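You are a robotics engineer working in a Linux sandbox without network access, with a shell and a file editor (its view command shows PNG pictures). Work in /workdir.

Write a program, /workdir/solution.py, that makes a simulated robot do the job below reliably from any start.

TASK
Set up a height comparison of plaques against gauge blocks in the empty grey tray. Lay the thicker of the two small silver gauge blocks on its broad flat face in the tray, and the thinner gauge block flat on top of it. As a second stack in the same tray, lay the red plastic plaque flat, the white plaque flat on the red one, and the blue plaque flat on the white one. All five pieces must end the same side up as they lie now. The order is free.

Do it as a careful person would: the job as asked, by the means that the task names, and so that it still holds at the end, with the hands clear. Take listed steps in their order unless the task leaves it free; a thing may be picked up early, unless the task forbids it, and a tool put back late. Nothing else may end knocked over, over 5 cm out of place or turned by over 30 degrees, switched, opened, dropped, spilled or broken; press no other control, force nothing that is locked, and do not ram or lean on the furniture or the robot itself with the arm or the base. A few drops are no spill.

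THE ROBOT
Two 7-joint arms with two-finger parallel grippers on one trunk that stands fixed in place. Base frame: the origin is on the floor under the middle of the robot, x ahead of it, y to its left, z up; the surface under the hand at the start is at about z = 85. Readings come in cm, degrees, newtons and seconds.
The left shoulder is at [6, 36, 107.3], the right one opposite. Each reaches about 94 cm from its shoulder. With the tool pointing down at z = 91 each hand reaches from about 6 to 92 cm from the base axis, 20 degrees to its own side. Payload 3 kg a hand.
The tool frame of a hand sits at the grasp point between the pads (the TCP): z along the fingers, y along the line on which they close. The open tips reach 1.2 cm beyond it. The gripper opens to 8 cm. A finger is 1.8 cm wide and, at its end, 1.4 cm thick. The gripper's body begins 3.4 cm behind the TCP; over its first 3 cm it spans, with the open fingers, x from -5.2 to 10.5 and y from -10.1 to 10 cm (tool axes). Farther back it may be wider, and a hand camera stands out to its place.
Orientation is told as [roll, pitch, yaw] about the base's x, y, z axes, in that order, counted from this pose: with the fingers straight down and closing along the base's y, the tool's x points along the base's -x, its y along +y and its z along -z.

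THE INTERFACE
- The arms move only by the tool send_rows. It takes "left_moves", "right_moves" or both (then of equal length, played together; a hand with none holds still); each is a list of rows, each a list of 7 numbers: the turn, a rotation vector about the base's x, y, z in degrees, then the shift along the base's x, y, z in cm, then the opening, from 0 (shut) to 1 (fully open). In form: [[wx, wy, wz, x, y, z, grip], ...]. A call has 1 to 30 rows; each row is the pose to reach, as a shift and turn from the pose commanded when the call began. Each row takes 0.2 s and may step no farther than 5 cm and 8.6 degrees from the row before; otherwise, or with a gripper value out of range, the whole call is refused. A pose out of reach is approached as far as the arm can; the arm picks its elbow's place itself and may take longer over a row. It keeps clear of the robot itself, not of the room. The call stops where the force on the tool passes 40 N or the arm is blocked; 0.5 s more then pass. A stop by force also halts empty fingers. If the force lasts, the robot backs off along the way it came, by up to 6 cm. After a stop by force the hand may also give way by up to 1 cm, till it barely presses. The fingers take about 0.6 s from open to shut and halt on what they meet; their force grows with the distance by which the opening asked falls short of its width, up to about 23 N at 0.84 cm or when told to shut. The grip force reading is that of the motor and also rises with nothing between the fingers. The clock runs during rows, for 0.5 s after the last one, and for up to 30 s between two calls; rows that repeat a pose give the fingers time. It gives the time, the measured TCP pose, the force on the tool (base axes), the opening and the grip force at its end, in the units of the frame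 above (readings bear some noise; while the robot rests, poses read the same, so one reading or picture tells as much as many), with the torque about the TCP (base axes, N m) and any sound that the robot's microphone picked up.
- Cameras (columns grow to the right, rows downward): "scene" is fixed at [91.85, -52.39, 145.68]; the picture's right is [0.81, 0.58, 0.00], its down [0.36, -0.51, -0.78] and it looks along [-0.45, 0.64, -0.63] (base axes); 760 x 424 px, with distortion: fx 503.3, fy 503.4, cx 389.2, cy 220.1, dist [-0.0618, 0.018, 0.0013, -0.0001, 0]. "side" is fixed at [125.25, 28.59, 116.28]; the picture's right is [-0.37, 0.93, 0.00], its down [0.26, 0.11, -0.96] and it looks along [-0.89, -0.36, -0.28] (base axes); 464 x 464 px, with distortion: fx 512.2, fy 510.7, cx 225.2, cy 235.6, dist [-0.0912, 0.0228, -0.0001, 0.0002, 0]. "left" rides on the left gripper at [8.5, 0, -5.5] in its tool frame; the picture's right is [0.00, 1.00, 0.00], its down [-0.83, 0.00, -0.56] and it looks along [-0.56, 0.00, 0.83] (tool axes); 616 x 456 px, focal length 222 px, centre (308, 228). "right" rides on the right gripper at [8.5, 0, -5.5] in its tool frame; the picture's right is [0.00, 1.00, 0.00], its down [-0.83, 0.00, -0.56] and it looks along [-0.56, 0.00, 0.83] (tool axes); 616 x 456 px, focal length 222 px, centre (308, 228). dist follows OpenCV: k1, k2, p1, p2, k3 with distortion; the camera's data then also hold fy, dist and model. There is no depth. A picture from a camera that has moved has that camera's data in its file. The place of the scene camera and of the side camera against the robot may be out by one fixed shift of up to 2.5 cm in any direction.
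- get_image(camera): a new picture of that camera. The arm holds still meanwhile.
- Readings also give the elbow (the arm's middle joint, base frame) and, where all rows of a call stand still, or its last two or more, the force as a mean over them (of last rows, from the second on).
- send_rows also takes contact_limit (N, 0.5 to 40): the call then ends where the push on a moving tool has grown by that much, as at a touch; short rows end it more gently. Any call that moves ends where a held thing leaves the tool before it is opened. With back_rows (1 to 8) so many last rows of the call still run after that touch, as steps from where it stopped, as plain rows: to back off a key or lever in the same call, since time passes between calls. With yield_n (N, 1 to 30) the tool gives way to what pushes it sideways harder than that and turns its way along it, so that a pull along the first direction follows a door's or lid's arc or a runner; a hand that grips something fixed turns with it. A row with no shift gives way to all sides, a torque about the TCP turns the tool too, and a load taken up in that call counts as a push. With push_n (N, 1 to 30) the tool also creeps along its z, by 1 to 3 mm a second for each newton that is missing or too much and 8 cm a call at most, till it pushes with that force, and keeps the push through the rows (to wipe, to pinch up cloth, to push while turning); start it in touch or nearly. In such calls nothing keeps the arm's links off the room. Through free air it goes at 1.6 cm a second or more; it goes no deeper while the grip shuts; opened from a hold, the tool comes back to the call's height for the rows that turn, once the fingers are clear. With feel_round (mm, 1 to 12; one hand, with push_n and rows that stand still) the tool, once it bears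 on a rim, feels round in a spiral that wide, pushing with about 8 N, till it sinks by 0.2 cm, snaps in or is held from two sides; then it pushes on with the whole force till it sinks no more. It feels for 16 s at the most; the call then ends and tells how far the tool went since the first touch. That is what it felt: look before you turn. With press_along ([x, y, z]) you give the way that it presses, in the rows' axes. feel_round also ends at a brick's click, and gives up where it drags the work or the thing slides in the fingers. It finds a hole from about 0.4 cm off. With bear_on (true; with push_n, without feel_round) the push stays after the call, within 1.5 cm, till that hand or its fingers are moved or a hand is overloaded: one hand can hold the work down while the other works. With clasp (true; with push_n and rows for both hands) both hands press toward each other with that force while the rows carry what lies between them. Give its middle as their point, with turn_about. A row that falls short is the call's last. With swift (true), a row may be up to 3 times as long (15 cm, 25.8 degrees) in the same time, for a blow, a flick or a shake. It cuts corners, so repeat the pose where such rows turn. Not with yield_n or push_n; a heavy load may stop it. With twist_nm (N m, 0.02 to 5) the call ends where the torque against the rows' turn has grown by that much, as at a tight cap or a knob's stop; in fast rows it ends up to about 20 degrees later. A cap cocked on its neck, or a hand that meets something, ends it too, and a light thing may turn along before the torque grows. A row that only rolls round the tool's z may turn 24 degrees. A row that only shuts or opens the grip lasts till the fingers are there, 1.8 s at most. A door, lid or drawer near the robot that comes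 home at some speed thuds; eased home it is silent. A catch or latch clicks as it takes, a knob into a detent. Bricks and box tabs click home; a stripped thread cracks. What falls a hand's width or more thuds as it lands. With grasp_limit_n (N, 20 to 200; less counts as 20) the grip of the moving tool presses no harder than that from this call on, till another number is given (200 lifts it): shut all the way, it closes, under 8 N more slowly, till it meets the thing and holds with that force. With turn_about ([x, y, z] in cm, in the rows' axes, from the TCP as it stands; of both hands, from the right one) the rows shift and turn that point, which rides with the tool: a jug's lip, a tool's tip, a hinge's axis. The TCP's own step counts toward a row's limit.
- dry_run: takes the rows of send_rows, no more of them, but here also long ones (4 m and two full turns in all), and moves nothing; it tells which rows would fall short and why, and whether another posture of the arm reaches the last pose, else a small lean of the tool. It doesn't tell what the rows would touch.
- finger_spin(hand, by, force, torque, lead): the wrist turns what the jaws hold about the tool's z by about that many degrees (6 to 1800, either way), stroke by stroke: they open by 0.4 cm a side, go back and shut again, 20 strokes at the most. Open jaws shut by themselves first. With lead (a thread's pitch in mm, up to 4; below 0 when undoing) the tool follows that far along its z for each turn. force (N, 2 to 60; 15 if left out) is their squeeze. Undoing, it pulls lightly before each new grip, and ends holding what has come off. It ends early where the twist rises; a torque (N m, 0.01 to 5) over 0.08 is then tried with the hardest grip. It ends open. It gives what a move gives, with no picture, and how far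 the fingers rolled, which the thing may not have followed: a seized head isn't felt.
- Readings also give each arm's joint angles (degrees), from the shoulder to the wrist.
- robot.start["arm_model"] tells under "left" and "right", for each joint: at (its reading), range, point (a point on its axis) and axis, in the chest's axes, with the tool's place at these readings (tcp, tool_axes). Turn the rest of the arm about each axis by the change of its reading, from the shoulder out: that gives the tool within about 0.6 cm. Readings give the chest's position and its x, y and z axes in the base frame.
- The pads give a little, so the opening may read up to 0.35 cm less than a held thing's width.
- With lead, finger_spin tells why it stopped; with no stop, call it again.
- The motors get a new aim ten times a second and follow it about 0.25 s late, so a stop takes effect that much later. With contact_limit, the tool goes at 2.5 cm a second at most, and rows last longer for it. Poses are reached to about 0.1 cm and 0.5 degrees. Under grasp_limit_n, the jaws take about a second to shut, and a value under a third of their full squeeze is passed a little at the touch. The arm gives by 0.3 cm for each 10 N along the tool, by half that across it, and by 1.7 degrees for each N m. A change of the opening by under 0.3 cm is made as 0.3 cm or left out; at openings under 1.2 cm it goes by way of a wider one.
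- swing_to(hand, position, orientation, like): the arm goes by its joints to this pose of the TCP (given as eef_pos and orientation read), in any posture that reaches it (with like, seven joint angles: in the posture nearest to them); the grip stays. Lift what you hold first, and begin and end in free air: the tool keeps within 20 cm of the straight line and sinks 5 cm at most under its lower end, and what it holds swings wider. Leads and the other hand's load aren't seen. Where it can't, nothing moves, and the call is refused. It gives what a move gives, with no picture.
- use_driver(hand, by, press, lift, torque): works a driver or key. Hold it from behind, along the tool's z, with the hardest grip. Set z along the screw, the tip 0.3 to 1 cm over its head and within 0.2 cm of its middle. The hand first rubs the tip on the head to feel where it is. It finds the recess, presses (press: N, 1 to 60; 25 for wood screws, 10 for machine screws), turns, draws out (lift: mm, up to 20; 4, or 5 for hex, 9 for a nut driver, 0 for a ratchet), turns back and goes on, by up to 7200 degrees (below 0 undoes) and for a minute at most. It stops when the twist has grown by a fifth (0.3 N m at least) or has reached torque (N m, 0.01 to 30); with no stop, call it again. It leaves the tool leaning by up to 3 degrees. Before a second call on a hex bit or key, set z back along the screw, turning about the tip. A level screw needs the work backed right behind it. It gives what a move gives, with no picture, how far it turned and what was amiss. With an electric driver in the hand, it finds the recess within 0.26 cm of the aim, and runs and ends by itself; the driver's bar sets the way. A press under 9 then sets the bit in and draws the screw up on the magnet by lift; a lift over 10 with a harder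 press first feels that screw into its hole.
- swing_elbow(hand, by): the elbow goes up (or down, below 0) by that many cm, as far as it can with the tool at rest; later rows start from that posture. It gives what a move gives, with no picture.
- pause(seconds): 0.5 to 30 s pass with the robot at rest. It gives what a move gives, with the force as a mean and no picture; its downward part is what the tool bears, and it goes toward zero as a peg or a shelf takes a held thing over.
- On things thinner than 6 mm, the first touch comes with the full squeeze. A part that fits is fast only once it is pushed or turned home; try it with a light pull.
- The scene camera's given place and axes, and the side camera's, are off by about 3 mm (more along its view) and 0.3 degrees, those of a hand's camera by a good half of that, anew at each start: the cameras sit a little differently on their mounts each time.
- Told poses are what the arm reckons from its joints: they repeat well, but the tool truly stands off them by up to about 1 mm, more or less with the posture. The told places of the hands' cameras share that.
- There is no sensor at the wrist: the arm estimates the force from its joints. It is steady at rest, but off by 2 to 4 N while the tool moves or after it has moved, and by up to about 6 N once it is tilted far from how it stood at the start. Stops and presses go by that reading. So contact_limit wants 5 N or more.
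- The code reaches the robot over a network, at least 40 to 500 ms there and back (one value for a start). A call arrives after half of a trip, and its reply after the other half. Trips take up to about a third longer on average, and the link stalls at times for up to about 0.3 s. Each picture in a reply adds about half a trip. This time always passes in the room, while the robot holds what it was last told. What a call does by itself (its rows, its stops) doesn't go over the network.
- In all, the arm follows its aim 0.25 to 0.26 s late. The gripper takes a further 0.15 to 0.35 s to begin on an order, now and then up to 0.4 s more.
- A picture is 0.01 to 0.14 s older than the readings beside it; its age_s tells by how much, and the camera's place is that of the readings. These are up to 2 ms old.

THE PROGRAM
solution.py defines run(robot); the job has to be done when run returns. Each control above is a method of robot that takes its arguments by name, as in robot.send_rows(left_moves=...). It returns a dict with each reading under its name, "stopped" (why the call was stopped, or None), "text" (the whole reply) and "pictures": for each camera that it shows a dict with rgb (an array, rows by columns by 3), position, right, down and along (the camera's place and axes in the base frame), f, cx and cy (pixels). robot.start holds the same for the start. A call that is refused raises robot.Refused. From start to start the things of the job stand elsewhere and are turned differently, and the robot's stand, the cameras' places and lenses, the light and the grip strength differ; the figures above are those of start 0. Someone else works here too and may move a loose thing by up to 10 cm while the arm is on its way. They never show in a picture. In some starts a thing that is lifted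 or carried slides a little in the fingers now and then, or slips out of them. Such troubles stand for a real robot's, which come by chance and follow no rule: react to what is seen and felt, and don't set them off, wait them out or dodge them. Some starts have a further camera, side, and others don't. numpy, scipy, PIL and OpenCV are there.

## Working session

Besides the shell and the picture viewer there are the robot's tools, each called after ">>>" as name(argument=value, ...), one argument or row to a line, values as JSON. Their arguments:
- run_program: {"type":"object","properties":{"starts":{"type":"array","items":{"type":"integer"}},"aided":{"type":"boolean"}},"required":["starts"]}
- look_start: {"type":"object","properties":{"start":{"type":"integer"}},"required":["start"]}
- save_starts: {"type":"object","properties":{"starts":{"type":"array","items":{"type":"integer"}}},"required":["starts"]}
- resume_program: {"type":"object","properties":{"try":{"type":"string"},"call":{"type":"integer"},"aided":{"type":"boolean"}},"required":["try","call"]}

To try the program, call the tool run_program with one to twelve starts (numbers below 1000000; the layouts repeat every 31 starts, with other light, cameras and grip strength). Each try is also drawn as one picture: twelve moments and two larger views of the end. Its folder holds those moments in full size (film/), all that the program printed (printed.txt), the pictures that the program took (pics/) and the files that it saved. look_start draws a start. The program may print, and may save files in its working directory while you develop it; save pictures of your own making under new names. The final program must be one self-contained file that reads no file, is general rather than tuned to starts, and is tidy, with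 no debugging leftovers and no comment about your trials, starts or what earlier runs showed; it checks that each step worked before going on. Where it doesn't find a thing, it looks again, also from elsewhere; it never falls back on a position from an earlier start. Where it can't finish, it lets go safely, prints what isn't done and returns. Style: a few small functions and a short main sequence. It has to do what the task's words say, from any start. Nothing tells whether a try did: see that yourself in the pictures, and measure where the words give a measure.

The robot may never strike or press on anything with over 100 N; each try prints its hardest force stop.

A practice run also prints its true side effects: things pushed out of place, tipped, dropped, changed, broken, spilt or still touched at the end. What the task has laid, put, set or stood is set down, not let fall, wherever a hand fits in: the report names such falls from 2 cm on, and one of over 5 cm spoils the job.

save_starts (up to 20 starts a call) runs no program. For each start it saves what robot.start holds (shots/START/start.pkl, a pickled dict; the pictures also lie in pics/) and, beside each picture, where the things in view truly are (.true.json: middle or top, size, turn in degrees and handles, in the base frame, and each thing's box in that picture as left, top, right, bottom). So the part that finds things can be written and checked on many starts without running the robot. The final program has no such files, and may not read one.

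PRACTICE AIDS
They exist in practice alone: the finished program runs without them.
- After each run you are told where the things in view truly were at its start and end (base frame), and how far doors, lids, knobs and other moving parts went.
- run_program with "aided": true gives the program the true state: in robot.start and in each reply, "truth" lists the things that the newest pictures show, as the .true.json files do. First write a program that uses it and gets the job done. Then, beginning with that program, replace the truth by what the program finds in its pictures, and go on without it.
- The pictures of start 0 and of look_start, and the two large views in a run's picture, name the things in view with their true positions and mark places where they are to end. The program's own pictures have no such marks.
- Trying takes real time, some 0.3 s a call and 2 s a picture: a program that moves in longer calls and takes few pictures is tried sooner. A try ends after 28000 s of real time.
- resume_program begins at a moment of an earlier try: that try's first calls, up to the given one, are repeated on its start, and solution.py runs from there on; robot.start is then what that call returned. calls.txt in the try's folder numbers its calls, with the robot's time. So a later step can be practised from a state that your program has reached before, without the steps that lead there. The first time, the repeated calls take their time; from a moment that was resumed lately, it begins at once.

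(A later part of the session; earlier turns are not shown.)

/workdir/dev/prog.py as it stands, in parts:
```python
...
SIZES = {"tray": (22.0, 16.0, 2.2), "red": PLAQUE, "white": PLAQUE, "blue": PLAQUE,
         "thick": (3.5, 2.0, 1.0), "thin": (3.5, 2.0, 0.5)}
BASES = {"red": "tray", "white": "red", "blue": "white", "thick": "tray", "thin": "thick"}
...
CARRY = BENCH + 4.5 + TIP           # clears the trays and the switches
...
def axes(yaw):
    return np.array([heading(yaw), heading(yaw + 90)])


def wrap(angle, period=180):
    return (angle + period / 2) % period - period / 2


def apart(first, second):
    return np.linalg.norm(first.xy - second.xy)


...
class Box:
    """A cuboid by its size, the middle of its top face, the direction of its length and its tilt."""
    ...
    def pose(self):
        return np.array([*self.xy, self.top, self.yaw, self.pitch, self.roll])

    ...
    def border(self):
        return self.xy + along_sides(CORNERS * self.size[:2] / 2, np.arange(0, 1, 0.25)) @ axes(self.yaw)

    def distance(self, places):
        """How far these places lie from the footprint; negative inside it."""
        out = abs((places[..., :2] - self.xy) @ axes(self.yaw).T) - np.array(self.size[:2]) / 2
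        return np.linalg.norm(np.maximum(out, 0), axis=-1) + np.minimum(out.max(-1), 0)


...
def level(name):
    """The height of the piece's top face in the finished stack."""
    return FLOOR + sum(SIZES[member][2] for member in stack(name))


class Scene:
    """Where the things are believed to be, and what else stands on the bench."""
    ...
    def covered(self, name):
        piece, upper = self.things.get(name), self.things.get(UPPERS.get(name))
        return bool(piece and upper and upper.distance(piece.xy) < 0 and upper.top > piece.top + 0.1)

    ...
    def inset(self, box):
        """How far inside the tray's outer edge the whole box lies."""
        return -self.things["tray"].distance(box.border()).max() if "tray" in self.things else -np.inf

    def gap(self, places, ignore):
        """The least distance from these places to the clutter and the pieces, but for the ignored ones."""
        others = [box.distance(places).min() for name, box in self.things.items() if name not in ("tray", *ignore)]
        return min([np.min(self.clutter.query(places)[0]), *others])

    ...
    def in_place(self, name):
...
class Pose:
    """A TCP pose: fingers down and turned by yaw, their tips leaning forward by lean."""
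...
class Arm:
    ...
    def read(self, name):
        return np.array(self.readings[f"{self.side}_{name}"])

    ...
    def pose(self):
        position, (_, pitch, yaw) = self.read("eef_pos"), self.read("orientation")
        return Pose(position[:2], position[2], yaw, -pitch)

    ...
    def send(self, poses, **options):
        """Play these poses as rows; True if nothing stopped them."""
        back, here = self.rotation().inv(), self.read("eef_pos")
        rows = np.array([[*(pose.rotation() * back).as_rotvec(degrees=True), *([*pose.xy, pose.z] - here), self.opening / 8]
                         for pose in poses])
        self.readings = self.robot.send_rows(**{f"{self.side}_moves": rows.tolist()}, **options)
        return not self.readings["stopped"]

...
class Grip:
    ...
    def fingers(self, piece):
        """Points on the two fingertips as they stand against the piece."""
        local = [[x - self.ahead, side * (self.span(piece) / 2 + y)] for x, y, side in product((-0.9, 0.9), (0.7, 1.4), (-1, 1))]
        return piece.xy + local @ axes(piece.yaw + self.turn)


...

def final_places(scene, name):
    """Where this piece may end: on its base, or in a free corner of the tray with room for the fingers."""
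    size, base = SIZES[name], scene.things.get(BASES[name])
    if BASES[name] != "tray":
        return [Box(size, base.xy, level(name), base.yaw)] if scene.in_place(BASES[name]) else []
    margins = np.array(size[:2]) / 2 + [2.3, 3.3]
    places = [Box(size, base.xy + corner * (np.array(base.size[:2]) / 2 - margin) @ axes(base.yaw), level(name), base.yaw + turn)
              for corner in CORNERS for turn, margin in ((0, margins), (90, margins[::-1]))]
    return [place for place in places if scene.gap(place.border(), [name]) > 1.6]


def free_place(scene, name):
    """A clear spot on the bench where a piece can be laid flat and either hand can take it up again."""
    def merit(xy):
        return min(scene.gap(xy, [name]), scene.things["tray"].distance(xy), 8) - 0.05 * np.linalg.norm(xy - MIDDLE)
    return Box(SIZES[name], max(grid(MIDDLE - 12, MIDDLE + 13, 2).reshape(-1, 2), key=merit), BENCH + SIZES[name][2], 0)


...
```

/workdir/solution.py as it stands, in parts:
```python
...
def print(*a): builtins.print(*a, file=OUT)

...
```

```bash
cd /workdir/dev && python3 - <<'EOF'
s=open('prog.py').read()
old=s[s.index('def final_places'):s.index('def free_place')]
new='''def final_places(scene, name):
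    """Where this piece may end: on its base, or anywhere in the tray that leaves room for the fingers."""
    size, base = SIZES[name], scene.things.get(BASES[name])
    if BASES[name] != "tray":
        return [Box(size, base.xy, level(name), base.yaw)] if scene.in_place(BASES[name]) else []
    margins = np.array(size[:2]) / 2 + [2.3, 3.3]
    places = [Box(size, base.xy + shares * (np.array(base.size[:2]) / 2 - margin) @ axes(base.yaw), level(name), base.yaw + turn)
              for shares in product((-1, -0.5, 0, 0.5, 1), (-1, 0, 1)) for turn, margin in ((0, margins), (90, margins[::-1]))]
    return [place for place in places if scene.gap(place.border(), [name]) > 2]


'''
s=s.replace(old,new)
open('prog.py','w').write(s)
EOF
python3 t11.py
```

```text
0 0.6s  red:r(71,-5) white:l blue:l thick:r(76,-12) thin:r OK 
1 0.8s  red:r(70,-15) white:r/o2.0 blue:r thick:r(77,-9) thin:r OK 
2 0.7s  red:l/o1.1(79,6) white:l/o1.1 blue:l/o1.1 thick:r(77,-6) thin:r OK 
3 0.6s  red:r(76,-4) white:l/o2.0 blue:r thick:l(74,3) thin:l OK 
4 0.6s  red:l(70,-2) white:l blue:l thick:r(76,-8) thin:r OK 
5 0.9s  red:r(79,-13) white:l>RELAY white:r blue:r thick:r(78,-23) thin:r OK [85.0, 40.0]
6 1.1s  red:r(77,-11) white:l>RELAY white:r blue:r thick:r(76,-19) thin:r OK 
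7 0.5s  red:l(71,-0) white:l blue:l thick:l(68,-9) thin:l OK 
8 0.6s  red:l(78,9) white:l blue:l thick:r/o0.5(76,-1) thin:r/o0.5 OK 
9 0.8s  red:r(73,-6) white:l/o1.1 blue:l/o1.1 thick:r(72,-15) thin:r OK 
10 0.9s  red:r(79,-13) white:l/o1.1>RELAY white:r blue:r/o2.0 thick:r/o0.5(78,-4) thin:r/o0.5 OK [85.0, 40.0]
11 1.0s  red:r(77,-7) white:l/o2.0>RELAY white:r blue:r/o1.1 thick:r(77,-17) thin:r OK [85.0, 40.0]
12 0.4s  red:l(70,3) white:l blue:l thick:l(76,6) thin:l OK 
13 0.6s  red:l(67,-8) white:l blue:l thick:r(67,-14) thin:r OK 
14 0.5s  red:l(64,-6) white:l/o2.0 blue:l thick:r(71,-9) thin:r OK 
15 0.6s  red:r(73,-4) white:l/o1.1 blue:l/o1.1 thick:r(79,-10) thin:r OK [80.0, 40.0]
16 1.0s  red:r(76,-10) white:l>RELAY white:r blue:r/o1.1 thick:r(75,-19) thin:r OK [85.0, 40.0]
17 0.9s  red:r(70,-13) white:r/o1.1 blue:l/o2.0 thick:r(78,-10) thin:r OK [80.0, 45.0]
18 0.4s  red:l(66,-5) white:l blue:l thick:l(65,-12) thin:l OK 
19 0.6s  red:r(74,-4) white:l/o1.1 blue:l/o1.1 thick:r/len(73,-13) thin:r OK [75.0, 40.0]
20 0.8s  red:l/o2.0(80,4) white:l/o2.0 blue:l/o2.0 thick:r/o0.5(81,-9) thin:r/o0.5 OK 
21 0.6s  red:r(73,-9) white:l>RELAY white:r blue:r thick:r(76,-17) thin:r OK 
22 0.8s  red:r(79,-13) white:l/o1.1>RELAY white:r blue:l>RELAY blue:r thick:r(77,-6) thin:r OK 
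23 0.5s  red:l(70,4) white:l blue:l thick:l(69,-5) thin:l OK [80.0, 50.0]
24 0.7s  red:r(73,-14) white:r blue:r thick:r(79,-13) thin:r OK 
25 0.5s  red:l(70,-3) white:l blue:l thick:r(73,-10) thin:r OK 
26 0.5s  red:l(70,-4) white:l blue:l thick:r(69,-13) thin:r OK 
27 0.8s  red:l/o2.0(80,5) white:l/o2.0 blue:l/o2.0 thick:r(78,-7) thin:r OK 
28 1.0s  red:r(74,-10) white:l>RELAY white:r blue:r thick:r(73,-19) thin:r OK 
29 0.5s  red:r(73,-2) white:l blue:l thick:l(73,7) thin:l OK 
30 0.7s  red:r(79,-13) white:l>RELAY white:r blue:r thick:r(78,-21) thin:r OK [85.0, 40.0]
```

```bash
cd /workdir/dev && cat > wrap.py <<'EOF'


# ---------------- development wrapper ----------------
import pickle
DROPS = 0
np.set_printoptions(precision=2, suppress=True, linewidth=200)
OUT = open('log.txt', 'w', buffering=1)
LOG, TRUTH, STATE = [], [], dict(time=0, count=0, tag='survey', name=None)
def say(*a): print('%6.1f' % STATE['time'], *a, file=OUT)
class Proxy:
    def __init__(self, robot): self.robot, self.start, self.Refused = robot, robot.start, robot.Refused
    def send_rows(self, **k):
        r = self.robot.send_rows(**k); STATE['time'] = r['time']
        side = 'left' if 'left_moves' in k else 'right'
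        if r['stopped'] and k.get('contact_limit') != 6: say('  STOP', side, r[side + '_eef_pos'], r[side + '_wrist_force'], r['stopped'][:150])
        return r
    def get_image(self, camera):
        r = self.robot.get_image(camera=camera); STATE['pic'] = r['pictures'][camera]; STATE['truth'] = r.get('truth', []); TRUTH.extend(STATE['truth'])
        return r
def true_of(name, box):
    kind = 'tested sample tray' if name == 'tray' else 'gauge block' if name in ('thick', 'thin') else 'test plaque'
    c = [t for t in TRUTH[::-1] if t['name'] == kind and (kind != 'gauge block' or (min(t['size']) > .7) == (name == 'thick'))]
    if not c: return ''
    t = min(c, key=lambda t: np.linalg.norm(np.array(t.get('centre', t.get('top')))[:2] - box.xy) + (abs(t['foot_top_z'][1] - box.top) * .3 if 'foot_top_z' in t else 0))
    return '[e%.2f a%.0f z%.1f t%s]' % (np.linalg.norm(np.array(t.get('centre', t.get('top')))[:2] - box.xy), wrap(t['yaw'] - box.yaw), t.get('foot_top_z', [0, 0])[1], t.get('tilt', ''))
_look, _update, _plan, _pick, _lay, _lower, _shut, _support, _run, _move = Arm.look, Scene.update, plan, pick, lay, Arm.lower, Arm.shut, support, run, Arm.move
def look(self):
    v = _look(self); pic = dict(STATE['pic']); pic['rgb'] = cv2.imencode('.png', pic['rgb'])[1]
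    LOG.append(dict(tag=STATE['tag'], name=STATE['name'], side=self.side, pic=pic, truth=STATE['truth'], count=STATE['count'], things={}, belief={k: dict(b.__dict__) for k, b in STATE['scene'].things.items()} if 'scene' in STATE else {},
                    tcp=self.read('eef_pos'), ori=self.read('orientation'), width=self.read('gripper_width')))
    return v
def update(self, views):
    _update(self, views); STATE['scene'] = self; STATE['count'] += 1
    say('SURVEY', STATE['count'], len(views), 'missing', self.missing or '')
    for n, b in self.things.items():
        say('   ', n, b.pose(), 'covered' if self.covered(n) else 's%.2f' % _support(views, b), 'IN' if n != 'tray' and self.in_place(n) else '', true_of(n, b))
    del TRUTH[:]
def plan(arms, scene, name, failures):
    m = _plan(arms, scene, name, failures)
    say('PLAN', name, failures, m and (m[0].side, m[1], m[2].pose(), 'RELAY' if scene.inset(m[2]) < 0 else ''))
    return m
def pick(scene, name, *a):
    STATE.update(tag='near', name=name); r = _pick(scene, name, *a); STATE.update(tag='survey'); say('  pick', r or 'FAILED'); del TRUTH[:]; return r
def support(views, box):
    s = _support(views, box)
    if len(views) == 1: say('  near s%.2f shift %.2f' % (s, apart(box, STATE['scene'].things[STATE['name']])), true_of(STATE['name'], box))
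    return s
def lay(scene, name, arm, grip, goal):
    STATE.update(goal=goal, laying=True, scene=scene); r = _lay(scene, name, arm, grip, goal); STATE['laying'] = False; say('  lay', r or 'FAILED', scene.things[name].pose()); return r
def lower(self, goal, *a):
    r = _lower(self, goal, *a); say('  lower %.2f' % r, a, self.read('wrist_force'), self.pose().xy - goal.xy, (self.readings['stopped'] or '')[:40]); return r
def shut(self):
    _shut(self); say('  shut', self.read('gripper_width'), self.read('wrist_force'))
def move(self, goal, step=4.5, **k):
    if STATE.get('laying') and step == 2.5 and STATE.get('drops', 0) < DROPS and STATE['rng'].random() < 0.5:
        STATE['drops'] = STATE.get('drops', 0) + 1
        here, tray, rng = self.pose(), STATE['scene'].things['tray'], STATE['rng']
        us = np.linspace(0, 1, 60); d = np.array([tray.distance(here.xy + u * (goal.xy - here.xy)) for u in us]); us = us[d < 2.5] if (d < 2.5).any() else us
        u = rng.choice(us)
        _move(self, Pose(here.xy + u * (goal.xy - here.xy), goal.z, here.yaw + u * wrap(goal.yaw - here.yaw, 360), goal.lean), step)
        self.opening = self.read('gripper_width') + 1.0; self.send([self.pose()] * 4); _shut(self)
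        say('  DELIBERATE DROP', self.pose().xy); return False
    return _move(self, goal, step, **k)
Arm.look, Scene.update, Arm.lower, Arm.shut, Arm.move = look, update, lower, shut, move
def run(robot):
    STATE['rng'] = np.random.default_rng(int(abs(robot.start['left_eef_pos'][0]) * 1000))
    try:
        _run(Proxy(robot))
    finally:
        pickle.dump(LOG, open('log.pkl', 'wb'))
EOF
cat prog.py wrap.py > ../solution.py
```

```text
(no output)
```

>>> run_program(
  starts=[26,28],
  aided=true,
)

```text
start 26: the program ran to its end; ended at 668 s after 330 calls; force stops 0; side effects: none; picture: runs/009_start26/film.png
truly, at the start (base frame, cm): gauge block middle [50.3, 9.8, 85.5], turned 98.0 degrees; tested sample tray top [72.7, -8.9, 85.4], turned 98.0 degrees; gauge block middle [46.3, -5.8, 85.2], turned 14.0 degrees; test plaque middle [55.0, -22.4, 85.2], turned -163.0 degrees; test plaque middle [71.2, 14.9, 85.2], turned 96.0 degrees; test plaque middle [57.9, 13.2, 85.2], turned 110.0 degrees; white door switch plunger middle [69.0, -29.7, 88.7], slid to -0.0 (shut 0.0, open 0.8); door switch middle [69.0, -29.7, 86.7], turned -95.0 degrees; second white door switch plunger middle [75.7, -29.8, 88.7], slid to -0.0 (shut 0.0, open 0.8); grey door switch plunger middle [69.1, -35.4, 88.7], slid to -0.0 (shut 0.0, open 0.8); door switch middle [75.7, -29.8, 86.7], turned -88.0 degrees; door switch middle [69.1, -35.4, 86.7], turned -85.0 degrees; second grey door switch plunger middle [75.4, -35.6, 88.7], slid to -0.0 (shut 0.0, open 0.8); sample tray middle [72.0, -35.8, 86.1], turned -90.0 degrees; door switch middle [75.4, -35.6, 86.7], turned -98.0 degrees; black door switch plunger middle [68.4, -42.0, 88.7],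 slid to -0.0 (shut 0.0, open 0.8)
truly, at the end (base frame, cm): gauge block middle [67.7, -2.5, 85.9], turned 8.0 degrees; tested sample tray top [72.7, -8.9, 85.4], turned 98.0 degrees; gauge block middle [67.7, -2.3, 86.6], turned 9.0 degrees; test plaque middle [71.0, -13.0, 85.6], turned 98.0 degrees; test plaque middle [70.8, -12.6, 86.1], turned -82.0 degrees; test plaque middle [70.6, -12.7, 86.6], turned 98.0 degrees; abrader power switch middle [48.2, 62.6, 91.1], turned to -7.0 degrees (shut -7.0, open 7.0); life tester preset dial middle [43.9, -71.2, 108.5], turned to 0.0 degrees (shut 0.0, open 120.0); thickness gauge zero button middle [70.1, 43.4, 97.6], slid to -0.0 (shut 0.0, open 0.3); thickness gauge on button middle [70.1, 46.6, 97.6], slid to -0.0 (shut 0.0, open 0.3); thickness gauge spindle middle [72.0, 45.0, 100.7], slid to -0.0 (shut 0.0, open 3.5); abrader rubs dial middle [46.5, 67.3, 90.9], turned to -0.0 degrees (shut 0.0, open 70.0); grey door switch plunger middle [69.1, -35.4, 88.7], slid to -0.0 (shut 0.0, open 0.8); black door switch plunger middle [68.4, -42.0, 88.7], slid to -0.0 (shut 0.0, open 0.8); white door switch plunger middle [69.0, -29.7, 88.7], slid to -0.0 (shut 0.0, open 0.8); door switch middle [69.1, -35.4, 86.7], turned -85.0 degrees
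truly, parts that move: white door switch plunger slides from 0 (shut) to 8 (open) mm: -0 at the start, -0 to -0 on the way, -0 at the end; second white door switch plunger slides from 0 (shut) to 8 (open) mm: -0 at the start, -0 to -0 on the way, -0 at the end; grey door switch plunger slides from 0 (shut) to 8 (open) mm: -0 at the start, -0 to -0 on the way, -0 at the end; second grey door switch plunger slides from 0 (shut) to 8 (open) mm: -0 at the start, -0 to -0 on the way, -0 at the end; black door switch plunger slides from 0 (shut) to 8 (open) mm: -0 at the start, -0 to -0 on the way, -0 at the end; abrader power switch turns from -7 (shut) to 7 (open) degrees: -7 at the start, -7 to -7 on the way, -7 at the end; life tester preset dial turns from 0 (shut) to 120 (open) degrees: 0 at the start, 0 to 0 on the way, 0 at the end; thickness gauge zero button slides from 0 (shut) to 3 (open) mm: -0 at the start, -0 to -0 on the way, -0 at the end
Both stacks are in place.

start 28: the program ran to its end; ended at 381 s after 200 calls; force stops 0; side effects: none; picture: runs/009_start28/film.png
truly, at the start (base frame, cm): gauge block middle [60.4, -2.6, 85.5], turned -24.0 degrees; tested sample tray top [77.0, -15.3, 85.4], turned -88.0 degrees; gauge block middle [62.2, -12.1, 85.2], turned 107.0 degrees; test plaque middle [56.3, -26.4, 85.2], turned -162.0 degrees; test plaque middle [77.6, 5.6, 85.2], turned 106.0 degrees; test plaque middle [64.7, 10.1, 85.2], turned 93.0 degrees; white door switch plunger middle [74.0, -34.2, 88.7], slid to -0.0 (shut 0.0, open 0.8); grey door switch plunger middle [74.1, -39.9, 88.7], slid to -0.0 (shut 0.0, open 0.8); door switch middle [74.0, -34.2, 86.7], turned -95.0 degrees; door switch middle [74.1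, -39.9, 86.7], turned -85.0 degrees; black door switch plunger middle [73.4, -46.5, 88.7], slid to -0.0 (shut 0.0, open 0.8); door switch middle [73.4, -46.5, 86.7], turned -91.0 degrees; sample tray middle [77.0, -40.3, 86.1], turned -90.0 degrees; second white door switch plunger middle [80.7, -34.3, 88.7], slid to -0.0 (shut 0.0, open 0.8); second grey door switch plunger middle [80.4, -40.1, 88.7], slid to -0.0 (shut 0.0, open 0.8); door switch middle [80.7, -34.3, 86.7], turned -88.0 degrees
truly, at the end (base frame, cm): gauge block middle [72.9, -18.9, 85.9], turned 2.0 degrees; tested sample tray top [77.0, -15.3, 85.4], turned -88.0 degrees; gauge block middle [72.9, -19.0, 86.6], turned 0.0 degrees; test plaque middle [73.6, -9.7, 85.6], turned -88.0 degrees; test plaque middle [73.4, -9.6, 86.1], turned 91.0 degrees; test plaque middle [73.3, -9.6, 86.6], turned 90.0 degrees; abrader power switch middle [53.2, 62.6, 91.1], turned to -7.0 degrees (shut -7.0, open 7.0); abrader rubs dial middle [51.5, 67.3, 90.9], turned to -0.0 degrees (shut 0.0, open 70.0); thickness gauge on button middle [75.1, 46.6, 97.6], slid to -0.0 (shut 0.0, open 0.3); thickness gauge spindle middle [77.0, 45.0, 100.7], slid to -0.0 (shut 0.0, open 3.5); abrader supply reel middle [62.6, 69.5, 103.0], turned to 0.0 degrees (shut 0.0, open 360.0); white door switch plunger middle [74.0, -34.2, 88.7], slid to -0.0 (shut 0.0, open 0.8); grey door switch plunger middle [74.1, -39.9, 88.7], slid to -0.0 (shut 0.0, open 0.8)
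truly, parts that move: white door switch plunger slides from 0 (shut) to 8 (open) mm: -0 at the start, -0 to -0 on the way, -0 at the end; grey door switch plunger slides from 0 (shut) to 8 (open) mm: -0 at the start, -0 to -0 on the way, -0 at the end; black door switch plunger slides from 0 (shut) to 8 (open) mm: -0 at the start, -0 to -0 on the way, -0 at the end; second white door switch plunger slides from 0 (shut) to 8 (open) mm: -0 at the start, -0 to -0 on the way, -0 at the end; second grey door switch plunger slides from 0 (shut) to 8 (open) mm: -0 at the start, -0 to -0 on the way, -0 at the end; abrader power switch turns from -7 (shut) to 7 (open) degrees: -7 at the start, -7 to -7 on the way, -7 at the end; abrader rubs dial turns from 0 (shut) to 70 (open) degrees: -0 at the start, -0 to -0 on the way, -0 at the end; thickness gauge zero button slides from 0 (shut) to 3 (open) mm: -0 at the start, -0 to -0 on the way, -0 at the end
Both stacks are in place.
```

```bash
cd /workdir/runs; grep -v "^ *[0-9.]* *\(tray\|red\|white\|blue\|thick\|thin\) " 009_start26/log.txt | cut -c1-190; tail -7 009_start26/log.txt; head -7 009_start26/log.txt
```

```text
  31.8 SURVEY 1 8 missing 
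  31.8 PLAN red 0 ('left', Grip(turn=0, ahead=0.0, lean=0), array([ 69.56,  -3.79,  85.9 , 278.65,   0.  ,   0.  ]), '')
  45.4   near s0.49 shift 0.26 [e0.44 a-1 z85.5 t0]
  49.6   lower 0.02 (1.2,) [0.6 0.6 1.6] [-0.02  0.02] stopped in row 16 (left hand): the force
  51.4   shut 4.38 [0.5 0.4 1.3]
  51.4   pick True
  59.2   lower 0.43 () [0.7 0.1 1. ] [ 0.09 -0.01] stopped in row 12 (left hand): the force
  62.0   lay True [ 69.65  -3.8   85.9  278.65   0.     0.  ]
  97.6 SURVEY 2 8 missing 
  97.6 PLAN white 0 ('left', Grip(turn=180, ahead=0.0, lean=0), array([69.43, -3.73, 86.4 , 97.89,  0.  ,  0.  ]), '')
 113.7   near s0.74 shift 0.36 [e0.41 a-0 z85.5 t0]
 117.8   lower 0.01 (1.2,) [ 0.6 -0.2  0.9] [0.02 0.05] stopped in row 16 (left hand): the force
 119.6   shut 4.38 [ 0.6 -0.3  1.4]
 119.6   pick True
 122.4   STOP left [70.22, 4.53, 90.8] [1.4, 0.6, -0.3] stopped in row 5 (left hand): the held thing left the tool; the commanded pose is now the measured one
 128.6   lower 0.02 () [0.4 0.  1.1] [ 0.01 -0.03] stopped in row 15 (left hand): the force
 129.8   lay FAILED [71.17 15.27 85.5  95.92  0.    0.  ]
 160.5 SURVEY 3 8 missing 
 160.5 PLAN white 1 ('right', Grip(turn=0, ahead=1.9600000000000002, lean=0), array([ 70.73, -12.84,  86.4 , 278.33,   0.  ,   0.  ]), '')
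 177.9   near s0.71 shift 0.34 [e0.07 a0 z85.5 t0]
 182.0   lower -0.02 (1.2,) [-2.1  1.2  3.4] [0.06 0.07] stopped in row 16 (right hand): the forc
 184.0   shut 4.38 [-2.3  0.9  3.2]
 184.0   pick True
 194.2   lower 0.29 () [-0.7  1.7  3.5] [ 0.02 -0.02] stopped in row 11 (right hand): the forc
 197.0   lay True [ 70.74 -12.86  86.4  278.33   0.     0.  ]
 227.8 SURVEY 4 8 missing 
 227.8 PLAN blue 0 ('right', Grip(turn=0, ahead=0.0, lean=0), array([ 70.52, -12.48,  86.9 , 458.3 ,   0.  ,   0.  ]), '')
 244.8   near s0.72 shift 0.49 [e0.10 a-1 z85.5 t0]
 248.9   lower -0.01 (1.2,) [-1.5  3.4  1.3] [ 0.02 -0.  ] stopped in row 15 (right hand): the forc
 250.7   shut 4.38 [-1.4  3.4  1.1]
 250.7   pick True
 258.7   lower -0.03 () [0.  3.2 1.5] [ 0.07 -0.04] stopped in row 14 (right hand): the forc
 261.4   lay True [ 70.59 -12.52  86.9  458.3    0.     0.  ]
 294.2 SURVEY 5 8 missing 
 294.2 PLAN thick 0 ('left', Grip(turn=180, ahead=0.0, lean=0), array([ 67.83,  -2.53,  86.4 , 188.48,   0.  ,   0.  ]), '')
 307.3   near s0.73 shift 0.64 [e0.50 a0 z86.0 t0]
 311.4   lower -0.09 (1.2,) [-0.5  0.3  1. ] [0.03 0.04] stopped in row 15 (left hand): the force
 312.5   shut 1.92 [-0.8  0.2  0.5]
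 312.5   pick True
 324.9   lower 0.16 () [ 0.5 -0.1  0.7] [ 0.06 -0.04] stopped in row 14 (left hand): the force
 327.9   lay FAILED [50.03 10.03 86.   98.05  0.    0.  ]
 357.3 SURVEY 6 8 missing 
 357.3 PLAN thick 1 ('right', Grip(turn=0, ahead=-0.525, lean=0), array([ 67.81,  -2.47,  86.4 , 368.13,   0.  ,   0.  ]), '')
 370.8   near s0.69 shift 0.53 [e0.12 a-1 z86.0 t0]
 374.9   lower -0.03 (1.2,) [-3.2  2.6  1.6] [-0.03  0.04] stopped in row 16 (right hand): the forc
 376.2   shut 1.94 [-3.   2.5  1.1]
 376.2   pick True
 384.8   lower -0.04 () [-1.8  0.8  1.8] [ 0.05 -0.02] stopped in row 16 (right hand): the forc
 387.6   lay True [ 67.86  -2.49  86.4  368.13   0.     0.  ]
 418.2 SURVEY 7 8 missing 
 418.2 PLAN thin 0 ('left', Grip(turn=0, ahead=0.0, lean=0), array([ 67.64,  -2.21,  86.9 , 366.81,   0.  ,   0.  ]), '')
 431.8   near s0.61 shift 0.06 [e0.43 a-1 z85.5 t0]
 435.9   lower -0.07 (1.2,) [-1.   0.8  2. ] [0.02 0.03] stopped in row 15 (left hand): the force
 437.2   shut 1.88 [-0.9  0.5  1.8]
 437.2   pick True
 449.0   lower -0.07 () [0.6 1.2 1.7] [-0.01 -0.02] stopped in row 16 (left hand): the force
 451.8   lay FAILED [46.14 -5.49 85.5  14.22  0.    0.  ]
 482.5 SURVEY 8 8 missing 
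 482.5 PLAN thin 1 ('left', Grip(turn=0, ahead=0.0, lean=0), array([ 67.65,  -2.18,  86.9 , 369.1 ,   0.  ,   0.  ]), '')
 496.8   near s0.60 shift 0.06 [e0.48 a-0 z85.5 t0]
 500.8   lower -0.07 (1.2,) [-0.7  0.3  1.7] [-0.06 -0.04] stopped in row 15 (left hand): the force
 502.1   shut 1.88 [-0.7  0.4  1.4]
 502.1   pick True
 512.6   lower 0.20 () [0.7 0.  0.4] [ 0.02 -0.04] stopped in row 13 (left hand): the force
 515.4   lay FAILED [46.06 -5.25 85.5  15.34  0.    0.  ]
 546.0 SURVEY 9 8 missing 
 546.0 PLAN thin 2 ('right', Grip(turn=0, ahead=0.9800000000000001, lean=0), array([67.62, -2.19, 86.9 ,  9.25,  0.  ,  0.  ]), '')
 560.3   near s0.40 shift 0.29 [e0.23 a-2 z85.5 t0]
 564.2   lower -0.03 (1.2,) [-1.3  1.3  1.8] [0.02 0.06] stopped in row 15 (right hand): the forc
 565.5   shut 1.88 [-1.4  1.5  1.5]
 565.5   pick True
 570.9   lower 2.31 () [-3.   0.9  0.1] [-0.01  0.07] stopped in row 3 (right hand): the force
 577.9   lower -0.04 () [-2.5  1.5  0.4] [0.08 0.01] stopped in row 15 (right hand): the forc
 580.7   lay FAILED [46.11 -4.93 85.5  16.03  0.    0.  ]
 609.1 SURVEY 10 8 missing 
 609.1 PLAN thin 3 ('right', Grip(turn=0, ahead=0.0, lean=0), array([67.67, -2.21, 86.9 ,  8.91,  0.  ,  0.  ]), '')
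 622.3   near s0.66 shift 0.26 [e0.18 a-1 z85.5 t0]
 626.2   lower -0.04 (1.2,) [-3.1  2.   2.4] [-0.07 -0.01] stopped in row 15 (right hand): the forc
 627.6   shut 1.88 [-3.1  1.8  1.9]
 627.6   pick True
 634.5   lower -0.03 () [-0.8  0.1  3.2] [ 0.01 -0.03] stopped in row 11 (right hand): the forc
 637.2   lay True [67.68 -2.24 86.9   8.91  0.    0.  ]
 668.0 SURVEY 11 8 missing 
 668.0 SURVEY 11 8 missing 
 668.0     tray [72.75 -8.53 87.2  98.91  0.    0.  ] s0.60  [e0.38 a-1 z0.0 t]
 668.0     thin [67.66 -1.96 86.75  8.55  0.    0.  ] s0.46 IN [e0.34 a0 z86.9 t0]
 668.0     thick [67.67 -2.21 86.23  8.91  0.    0.  ] covered IN [e0.29 a-1 z86.4 t0]
 668.0     blue [ 70.45 -12.49  86.61  98.02   0.     0.  ] s0.59 IN [e0.26 a-0 z86.9 t0]
 668.0     white [ 70.52 -12.48  86.34 278.3    0.     0.  ] covered IN [e0.30 a-0 z86.4 t0]
 668.0     red [ 70.73 -12.84  85.71  98.33   0.     0.  ] covered IN [e0.32 a-0 z85.9 t0]
  31.8 SURVEY 1 8 missing 
  31.8     tray [72.76 -8.56 87.2  98.65  0.    0.  ] s0.65  [e0.34 a-1 z0.0 t]
  31.8     thin [46.11 -5.73 85.98 14.63  0.    0.  ] s0.66  [e0.20 a-1 z85.5 t0]
  31.8     thick [50.08 10.13 86.07 97.87  0.    0.  ] s0.74  [e0.40 a0 z86.0 t0]
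  31.8     blue [ 57.86  13.59  85.39 109.92  -0.23   0.94] s0.77  [e0.39 a0 z85.5 t0]
  31.8     white [71.17 15.29 85.36 95.98  0.    0.  ] s0.85  [e0.39 a0 z85.5 t0]
  31.8     red [ 54.88 -22.27  85.58  17.75  -1.7    1.41] s0.82  [e0.17 a-1 z85.5 t0]
```

View /workdir/runs/009_start26/film.png

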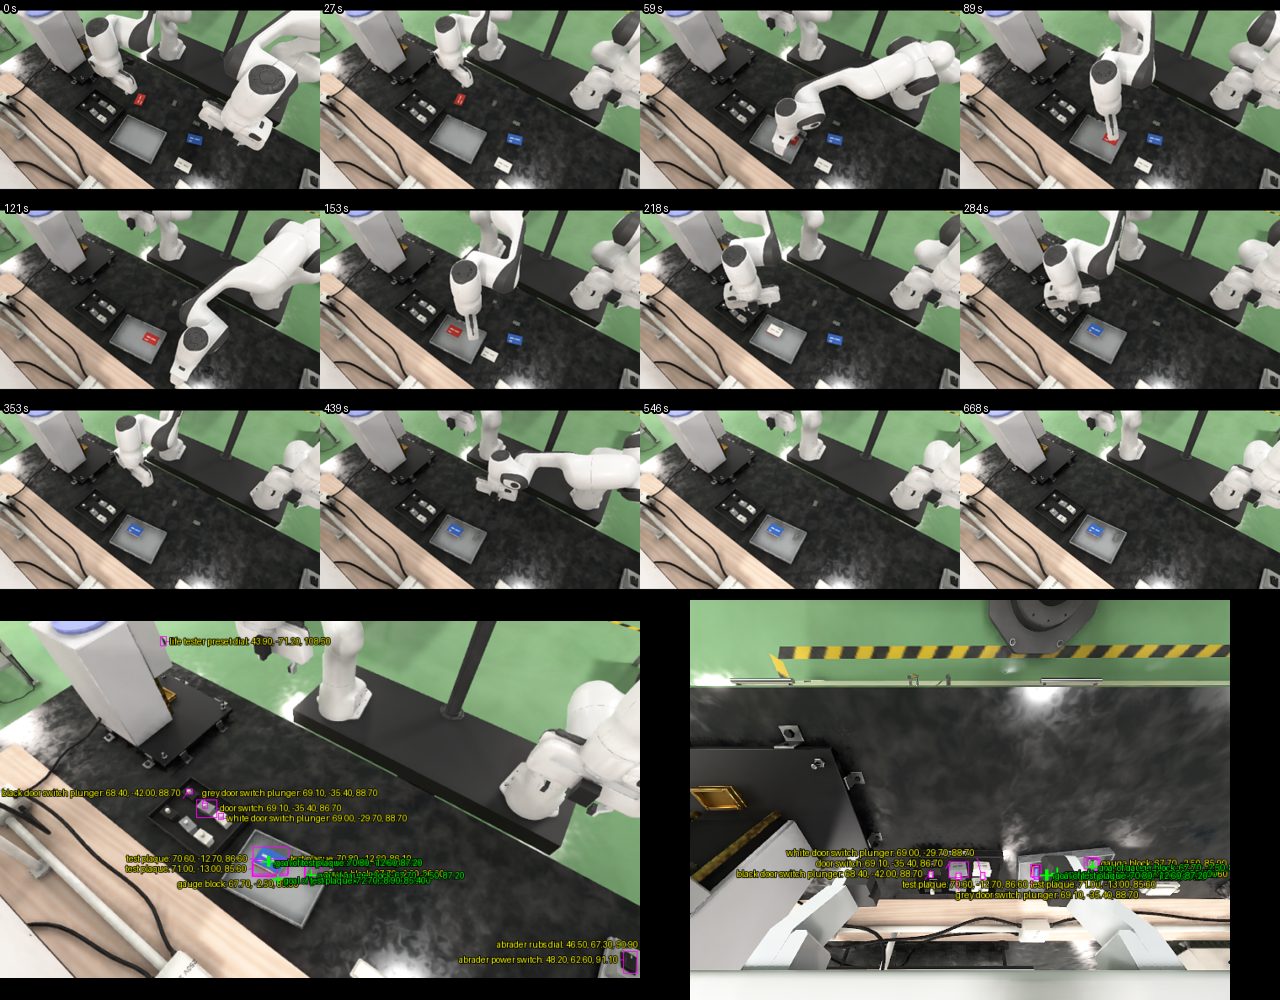

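```bash
cd /workdir/runs && sed -n '/SURVEY 2 /,/PLAN white 1/p' 009_start26/log.txt | cut -c1-170; grep -E "thin |thick " 009_start26/log.txt | grep -v PLAN | cut -c1-120 | head -12; head -c 600 009_start26/calls.txt; echo; awk '($2+0>119 && $2+0<131) || ($2+0>311 && $2+0<326)' 009_start26/calls.txt | cut -c1-250; ls 009_start26
```

```text
  97.6 SURVEY 2 8 missing 
  97.6     tray [72.48 -8.57 87.2  98.64  0.    0.  ] s0.65  [e0.40 a0 z0.0 t]
  97.6     thin [46.14 -5.5  85.55 13.62  0.    0.  ] s0.80  [e0.35 a0 z85.5 t0]
  97.6     thick [50.   10.13 86.02 97.8  -1.62  1.05] s0.83  [e0.45 a0 z86.0 t0]
  97.6     blue [ 57.8   13.58  85.39 109.85   0.     0.  ] s0.80  [e0.39 a0 z85.5 t0]
  97.6     white [71.16 15.3  85.38 95.92  0.    0.  ] s0.85  [e0.40 a0 z85.5 t0]
  97.6     red [69.43 -3.73 85.82 97.89  0.    0.  ] s0.73 IN [e0.32 a0 z85.9 t0]
  97.6 PLAN white 0 ('left', Grip(turn=180, ahead=0.0, lean=0), array([69.43, -3.73, 86.4 , 97.89,  0.  ,  0.  ]), '')
 113.7   near s0.74 shift 0.36 [e0.41 a-0 z85.5 t0]
 117.8   lower 0.01 (1.2,) [ 0.6 -0.2  0.9] [0.02 0.05] stopped in row 16 (left hand): the force
 119.6   shut 4.38 [ 0.6 -0.3  1.4]
 119.6   pick True
 122.4   STOP left [70.22, 4.53, 90.8] [1.4, 0.6, -0.3] stopped in row 5 (left hand): the held thing left the tool; the commanded pose is now the measured one
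 128.6   lower 0.02 () [0.4 0.  1.1] [ 0.01 -0.03] stopped in row 15 (left hand): the force
 129.8   lay FAILED [71.17 15.27 85.5  95.92  0.    0.  ]
 160.5 SURVEY 3 8 missing 
 160.5     tray [72.76 -8.57 87.2  98.58  0.    0.  ] s0.62  [e0.33 a0 z0.0 t]
 160.5     thin [46.14 -5.5  85.53 13.63  0.    0.  ] s0.79  [e0.34 a0 z85.5 t0]
 160.5     thick [49.97 10.11 86.03 98.13 -1.62  1.05] s0.81  [e0.46 a-0 z86.0 t0]
 160.5     blue [ 57.85  13.62  85.39 110.07  -0.01   0.86] s0.77  [e0.42 a-0 z85.5 t0]
 160.5     white [70.48  7.67 85.52 96.17  0.    0.  ] s0.87  [e0.39 a1 z85.5 t0]
 160.5     red [ 70.73 -12.84  85.71  98.33   0.     0.  ] s0.63 IN [e0.24 a-0 z85.9 t0]
 160.5 PLAN white 1 ('right', Grip(turn=0, ahead=1.9600000000000002, lean=0), array([ 70.73, -12.84,  86.4 , 278.33,   0.  ,   0.  ]), '')
  31.8     thin [46.11 -5.73 85.98 14.63  0.    0.  ] s0.66  [e0.20 a-1 z85.5 t0]
  31.8     thick [50.08 10.13 86.07 97.87  0.    0.  ] s0.74  [e0.40 a0 z86.0 t0]
  97.6     thin [46.14 -5.5  85.55 13.62  0.    0.  ] s0.80  [e0.35 a0 z85.5 t0]
  97.6     thick [50.   10.13 86.02 97.8  -1.62  1.05] s0.83  [e0.45 a0 z86.0 t0]
 160.5     thin [46.14 -5.5  85.53 13.63  0.    0.  ] s0.79  [e0.34 a0 z85.5 t0]
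 160.5     thick [49.97 10.11 86.03 98.13 -1.62  1.05] s0.81  [e0.46 a-0 z86.0 t0]
 227.8     thin [46.12 -5.53 85.57 12.64 -6.46  1.65] s0.81  [e0.33 a1 z85.5 t0]
 227.8     thick [49.98 10.05 86.06 98.02 -1.62  1.05] s0.79  [e0.40 a-0 z86.0 t0]
 294.2     thin [46.12 -5.52 85.55 12.6  -6.46  1.65] s0.80  [e0.33 a1 z85.5 t0]
 294.2     thick [49.97 10.07 86.06 98.05  0.    0.  ] s0.79  [e0.43 a-0 z86.0 t0]
 357.3     thin [46.16 -5.48 85.48 13.46  0.    0.  ] s0.81  [e0.35 a1 z85.5 t0]
 357.3     thick [49.68 10.06 85.99 98.53  0.    0.  ] s0.81  [e0.48 a-1 z86.0 t0]
1 2.2 s send_rows
2 4.5 s send_rows
3 7.3 s send_rows
4 7.5 s get_image
5 10.8 s send_rows
6 11.0 s get_image
7 13.0 s send_rows
8 13.2 s get_image
9 14.8 s send_rows
10 15.0 s get_image
11 17.2 s send_rows
12 20.5 s send_rows
13 20.7 s get_image
14 24.6 s send_rows
15 24.8 s get_image
16 27.4 s send_rows
17 27.6 s get_image
18 29.4 s send_rows
19 29.6 s get_image
20 31.8 s send_rows
21 39.5 s send_rows
22 45.4 s send_rows
23 45.5 s get_image
24 49.6 s send_rows
25 51.4 s send_rows
26 52.6 s send_rows
27 56.1 s send_rows
28 59.2 s send_rows
29 60.7 s send_rows
30 62.0 s send_rows
31 63.2 s sen
55 119.6 s send_rows
56 120.9 s send_rows
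57 122.4 s send_rows
58 123.2 s send_rows
59 124.9 s send_rows
60 128.6 s send_rows
61 129.8 s send_rows
145 311.4 s send_rows
146 312.5 s send_rows
147 314.1 s send_rows
148 317.4 s send_rows
149 318.3 s send_rows
150 321.4 s send_rows
151 324.9 s send_rows
calls.txt
film
film.png
log.pkl
log.txt
pics
printed.txt
solution.py
```

```bash
cd /workdir/runs && grep -v "^ *[0-9.]* *\(tray\|red\|white\|blue\|thick\|thin\) " 009_start28/log.txt | cut -c1-150;  grep -E "thin |thick " 009_start28/log.txt | grep -v PLAN | cut -c1-120 | head -6
```

```text
  29.5 SURVEY 1 8 missing 
  29.5 PLAN red 0 ('right', Grip(turn=0, ahead=0.0, lean=0), array([ 73.64, -10.12,  85.9 ,  92.09,   0.  ,   0.  ]), '')
  41.4   near s0.40 shift 0.19 [e0.46 a1 z85.5 t0]
  44.9   lower -0.08 (1.2,) [-0.4 -0.1  2. ] [-0.09  0.04] stopped in row 14 (right hand): the forc
  46.6   shut 4.39 [-0.2  0.1  1.8]
  46.6   pick True
  55.4   lower -0.08 () [-1.2  2.8  1.6] [0.07 0.1 ] stopped in row 18 (right hand): the forc
  57.9   lay True [ 73.71 -10.02  85.9   92.09   0.     0.  ]
  85.8 SURVEY 2 8 missing 
  85.8 PLAN white 0 ('left', Grip(turn=180, ahead=1.05, lean=0), array([52. ,  4. , 85.5, 90. ,  0. ,  0. ]), 'RELAY')
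 101.6   near s0.75 shift 0.07 [e0.12 a-0 z85.5 t0]
 105.5   lower -0.04 (1.2,) [-1.2  1.2  1.2] [-0.04  0.07] stopped in row 16 (left hand): the force
 107.2   shut 4.39 [ 0.1 -0.2  0.9]
 107.2   pick True
 114.6   lower 0.23 () [-1.9  0.8  0.4] [0.09 0.02] stopped in row 13 (left hand): the force
 117.2   lay True [52.09  4.02 85.5  90.    0.    0.  ]
 144.8 SURVEY 3 8 missing 
 144.8 PLAN white 0 ('right', Grip(turn=0, ahead=0.0, lean=0), array([73.41, -9.79, 86.4 , 91.09,  0.  ,  0.  ]), '')
 161.8   near s0.64 shift 0.24 [e0.39 a0 z85.5 t0]
 165.7   lower -0.09 (1.2,) [ 0.4 -1.2  1.6] [0.05 0.06] stopped in row 16 (right hand): the forc
 167.3   shut 4.39 [ 0.7 -1.9  1.2]
 167.3   pick True
 175.1   lower -0.09 () [-1.4  0.6  1.4] [ 0.02 -0.03] stopped in row 15 (right hand): the forc
 177.6   lay True [73.43 -9.82 86.4  91.09  0.    0.  ]
 205.6 SURVEY 4 8 missing 
 205.6 PLAN blue 0 ('right', Grip(turn=0, ahead=-1.05, lean=0), array([73.26, -9.69, 86.9 , 89.92,  0.  ,  0.  ]), '')
 222.0   near s0.54 shift 0.26 [e0.33 a0 z85.5 t0]
 225.9   lower -0.12 (1.2,) [-1.8  1.6  1.1] [0.03 0.05] stopped in row 16 (right hand): the forc
 227.5   shut 4.39 [-1.9  1.6  0.6]
 227.5   pick True
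 234.5   lower -0.11 () [-0.8 -0.5  4.1] [ 0.02 -0.08] stopped in row 13 (right hand): the forc
 237.0   lay True [73.29 -9.77 86.9  89.92  0.    0.  ]
 264.9 SURVEY 5 8 missing 
 264.9 PLAN thick 0 ('right', Grip(turn=180, ahead=0.0, lean=0), array([ 72.54, -18.85,  86.4 , 181.78,   0.  ,   0.  ]), '')
 278.3   near s0.74 shift 0.47 [e0.57 a-0 z86.0 t0]
 282.0   lower -0.11 (1.2,) [-0.9 -0.9  1.9] [-0.    0.05] stopped in row 15 (right hand): the forc
 283.2   shut 1.93 [-1.1 -0.9  1.9]
 283.2   pick True
 290.7   lower -0.13 () [-1.5  1.7  1.1] [ 0.01 -0.04] stopped in row 16 (right hand): the forc
 293.2   lay True [ 72.55 -18.89  86.4  181.78   0.     0.  ]
 323.6 SURVEY 6 8 missing 
 323.6 PLAN thin 0 ('right', Grip(turn=0, ahead=0.0, lean=0), array([ 72.71, -19.02,  86.9 ,  -0.22,   0.  ,   0.  ]), '')
 338.2   near s0.72 shift 0.20 [e0.22 a-1 z85.5 t0]
 341.9   lower 0.00 (1.2,) [ 0.1 -0.7  1.8] [-0.02 -0.05] stopped in row 14 (right hand): the forc
 343.0   shut 1.89 [-0.2 -0.8  1.5]
 343.0   pick True
 351.0   lower 0.00 () [-1.6 -0.5  2.2] [0.07 0.06] stopped in row 13 (right hand): the forc
 353.4   lay True [ 72.78 -18.96  86.9   -0.22   0.     0.  ]
 380.6 SURVEY 7 8 missing 
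  29.5     thin [ 61.99 -12.12  85.32 105.36   0.     0.  ] s0.67  [e0.21 a2 z85.5 t0]
  29.5     thick [ 60.29  -2.65  85.71 155.13   0.     0.  ] s0.60  [e0.12 a1 z86.0 t0]
  85.8     thin [ 62.01 -12.14  85.36 106.85   0.     0.  ] s0.71  [e0.20 a0 z85.5 t0]
  85.8     thick [ 60.28  -2.65  85.64 157.06  -5.73  -1.52] s0.62  [e0.13 a-1 z86.0 t0]
 144.8     thin [ 62.02 -12.13  85.35 105.84   0.     0.  ] s0.72  [e0.18 a1 z85.5 t0]
 144.8     thick [ 60.3   -2.68  85.71 156.05   0.     0.  ] s0.62  [e0.13 a-0 z86.0 t0]
```

```bash
cd /workdir/dev && cat prog.py - > ../solution.py <<'EOF'

def run(robot):
    arm = Arm(robot, "left"); arm.opening = 0
    print(arm.read("eef_pos"), arm.read("orientation"), arm.read("joint angles"))
    goal = Pose(np.array([67.83, -2.53]), CARRY, 8.48)
    for i in range(2):
        print(arm.move(goal, 2.5), arm.readings["text"][:900])
    print([j for j in robot.start["arm_model"]["left"]["range"]])
EOF
```

```text
(no output)
```

>>> resume_program(
  try="009_start26",
  call=147,
  aided=true,
)

```text
start 26: the program ran to its end; ended at 318 s after 2 calls; force stops 0; side effects: block is still touched; picture: runs/010_start26/film.png
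truly, at the start (base frame, cm): gauge block middle [50.3, 9.8, 85.5], turned 98.0 degrees; tested sample tray top [72.7, -8.9, 85.4], turned 98.0 degrees; gauge block middle [46.3, -5.8, 85.2], turned 14.0 degrees; test plaque middle [55.0, -22.4, 85.2], turned -163.0 degrees; test plaque middle [71.2, 14.9, 85.2], turned 96.0 degrees; test plaque middle [57.9, 13.2, 85.2], turned 110.0 degrees; white door switch plunger middle [69.0, -29.7, 88.7], slid to -0.0 (shut 0.0, open 0.8); door switch middle [69.0, -29.7, 86.7], turned -95.0 degrees; second white door switch plunger middle [75.7, -29.8, 88.7], slid to -0.0 (shut 0.0, open 0.8); grey door switch plunger middle [69.1, -35.4, 88.7], slid to -0.0 (shut 0.0, open 0.8); door switch middle [75.7, -29.8, 86.7], turned -88.0 degrees; door switch middle [69.1, -35.4, 86.7], turned -85.0 degrees; second grey door switch plunger middle [75.4, -35.6, 88.7], slid to -0.0 (shut 0.0, open 0.8); sample tray middle [72.0, -35.8, 86.1], turned -90.0 degrees; door switch middle [75.4, -35.6, 86.7], turned -98.0 degrees; black door switch plunger middle [68.4, -42.0, 88.7], slid to -0.0 (shut 0.0, open 0.8)
truly, at the end (base frame, cm): gauge block middle [67.2, -1.8, 90.0], turned -176.0 degrees; tested sample tray top [72.7, -8.9, 85.4], turned 99.0 degrees; gauge block middle [46.3, -5.8, 85.2], turned 14.0 degrees; test plaque middle [71.0, -13.0, 85.6], turned 98.0 degrees; test plaque middle [70.8, -12.6, 86.1], turned -82.0 degrees; test plaque middle [70.6, -12.7, 86.6], turned 98.0 degrees; sample tray middle [72.7, -8.9, 86.1], turned 99.0 degrees; lamp module middle [79.0, 21.2, 86.1], turned -90.0 degrees; white door switch plunger middle [69.0, -29.7, 88.7], slid to -0.0 (shut 0.0, open 0.8); door switch middle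 [69.0, -29.7, 86.7], turned -95.0 degrees; second white door switch plunger middle [75.7, -29.8, 88.7], slid to -0.0 (shut 0.0, open 0.8); door switch middle [75.7, -29.8, 86.7], turned -88.0 degrees; island bench switches drawer middle [50.8, -13.6, 68.9], slid to 0.0 (shut 0.0, open 42.0); grey door switch plunger middle [69.1, -35.4, 88.7], slid to -0.0 (shut 0.0, open 0.8); door switch middle [69.1, -35.4, 86.7], turned -85.0 degrees; sample tray middle [72.0, -35.8, 86.1], turned -90.0 degrees
truly, parts that move: white door switch plunger slides from 0 (shut) to 8 (open) mm: -0 at the start, -0 to -0 on the way, -0 at the end; second white door switch plunger slides from 0 (shut) to 8 (open) mm: -0 at the start, -0 to -0 on the way, -0 at the end; grey door switch plunger slides from 0 (shut) to 8 (open) mm: -0 at the start, -0 to -0 on the way, -0 at the end; second grey door switch plunger slides from 0 (shut) to 8 (open) mm: -0 at the start, -0 to -0 on the way, -0 at the end; black door switch plunger slides from 0 (shut) to 8 (open) mm: -0 at the start, -0 to -0 on the way, -0 at the end; abrader power switch turns from -7 (shut) to 7 (open) degrees: -7 at the start, -7 to -7 on the way, -7 at the end; life tester preset dial turns from 0 (shut) to 120 (open) degrees: 0 at the start, 0 to 0 on the way, 0 at the end; thickness gauge zero button slides from 0 (shut) to 3 (open) mm: -0 at the start, -0 to -0 on the way, -0 at the end
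[50.32 10.19 90.76] [  0.    0.1 -82. ] [ 133.4  -39.7 -101.9  130.8  -51.6   53.   -16.8]
False time: 317.5
left_eef_pos: [66.81, -1.83, 90.76]
left_orientation: [0.2, -0.1, 3.2]
left_wrist_force: [0.6, -0.6, 0.4]
left_torque: [-0.05, 0.25, -0.02]
left_gripper_width: 1.92
left_grip_force: 28.9
left_joint angles: [163.9, -84.7, -90.2, 79.8, -84.9, 90.8, 67.0]
left_elbow: [38.48, 36.82, 110.19]
left hand out of reach, approached as far as the arm can: row 13 (row 13: joint 1 at its end (1 is at the shoulder); short by 1.3 cm and 5.0 degrees)
right_eef_pos: [36.03, -34.96, 111.95]
right_orientation: [0.0, -0.2, 0.1]
right_wrist_force: [-2.7, 0.7, 0.6]
right_torque: [-0.23, -0.3, 0.02]
right_gripper_width: 8.0
right_grip_force: 0.1
right_joint angles: [42.4, -57.0, -30.8, 151.6, -25.7, 82.1, 28.1]
right_elbow: [-7.91, -54.41, 130.39]
left joints allow a turn about the tool's z of: [270.0, -50.0]
chest position: [0.0, -0.0, 107.31]
chest axes: [[1.0, 0.0002, 0.0], [-0.0002, 1.0, 0.0001]
False time: 318.4
left_eef_pos: [66.9, -1.72, 90.82]
left_orientation: [0.0, -0.1, 3.8]
left_wrist_force: [0.3, -0.1, 0.5]
left_torque: [-0.04, 0.21, 0.03]
left_gripper_width: 1.92
left_grip_force: 29.4
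left_joint angles: [163.7, -83.3, -91.6, 79.9, -83.2, 89.6, 67.3]
left_elbow: [38.53, 36.9, 110.8]
left hand out of reach, approached as far as the arm can: row 1 (row 1: joint 1 at its end (1 is at the shoulder); short by 1.2 cm and 5.0 degrees)
right_eef_pos: [36.02, -34.96, 111.95]
right_orientation: [0.0, -0.2, 0.1]
right_wrist_force: [-2.3, 0.4, 1.4]
right_torque: [-0.17, -0.27, 0.02]
right_gripper_width: 8.0
right_grip_force: 0.0
right_joint angles: [42.4, -57.0, -30.8, 151.6, -25.7, 82.1, 28.1]
right_elbow: [-7.91, -54.41, 130.39]
left joints allow a turn about the tool's z of: [270.0, -50.0]
chest position: [0.0, -0.0, 107.31]
chest axes: [[1.0, 0.0, 0.0], [0.0, 1.0, 0.0], [0.0, 0.0, 1.
[[-164.0, 164.0], [-99.0, 99.0], [-164.0, 164.0], [6.0, 174.0], [-164.0, 164.0], [-33.0, 179.0], [-209.0, 119.0]]
```

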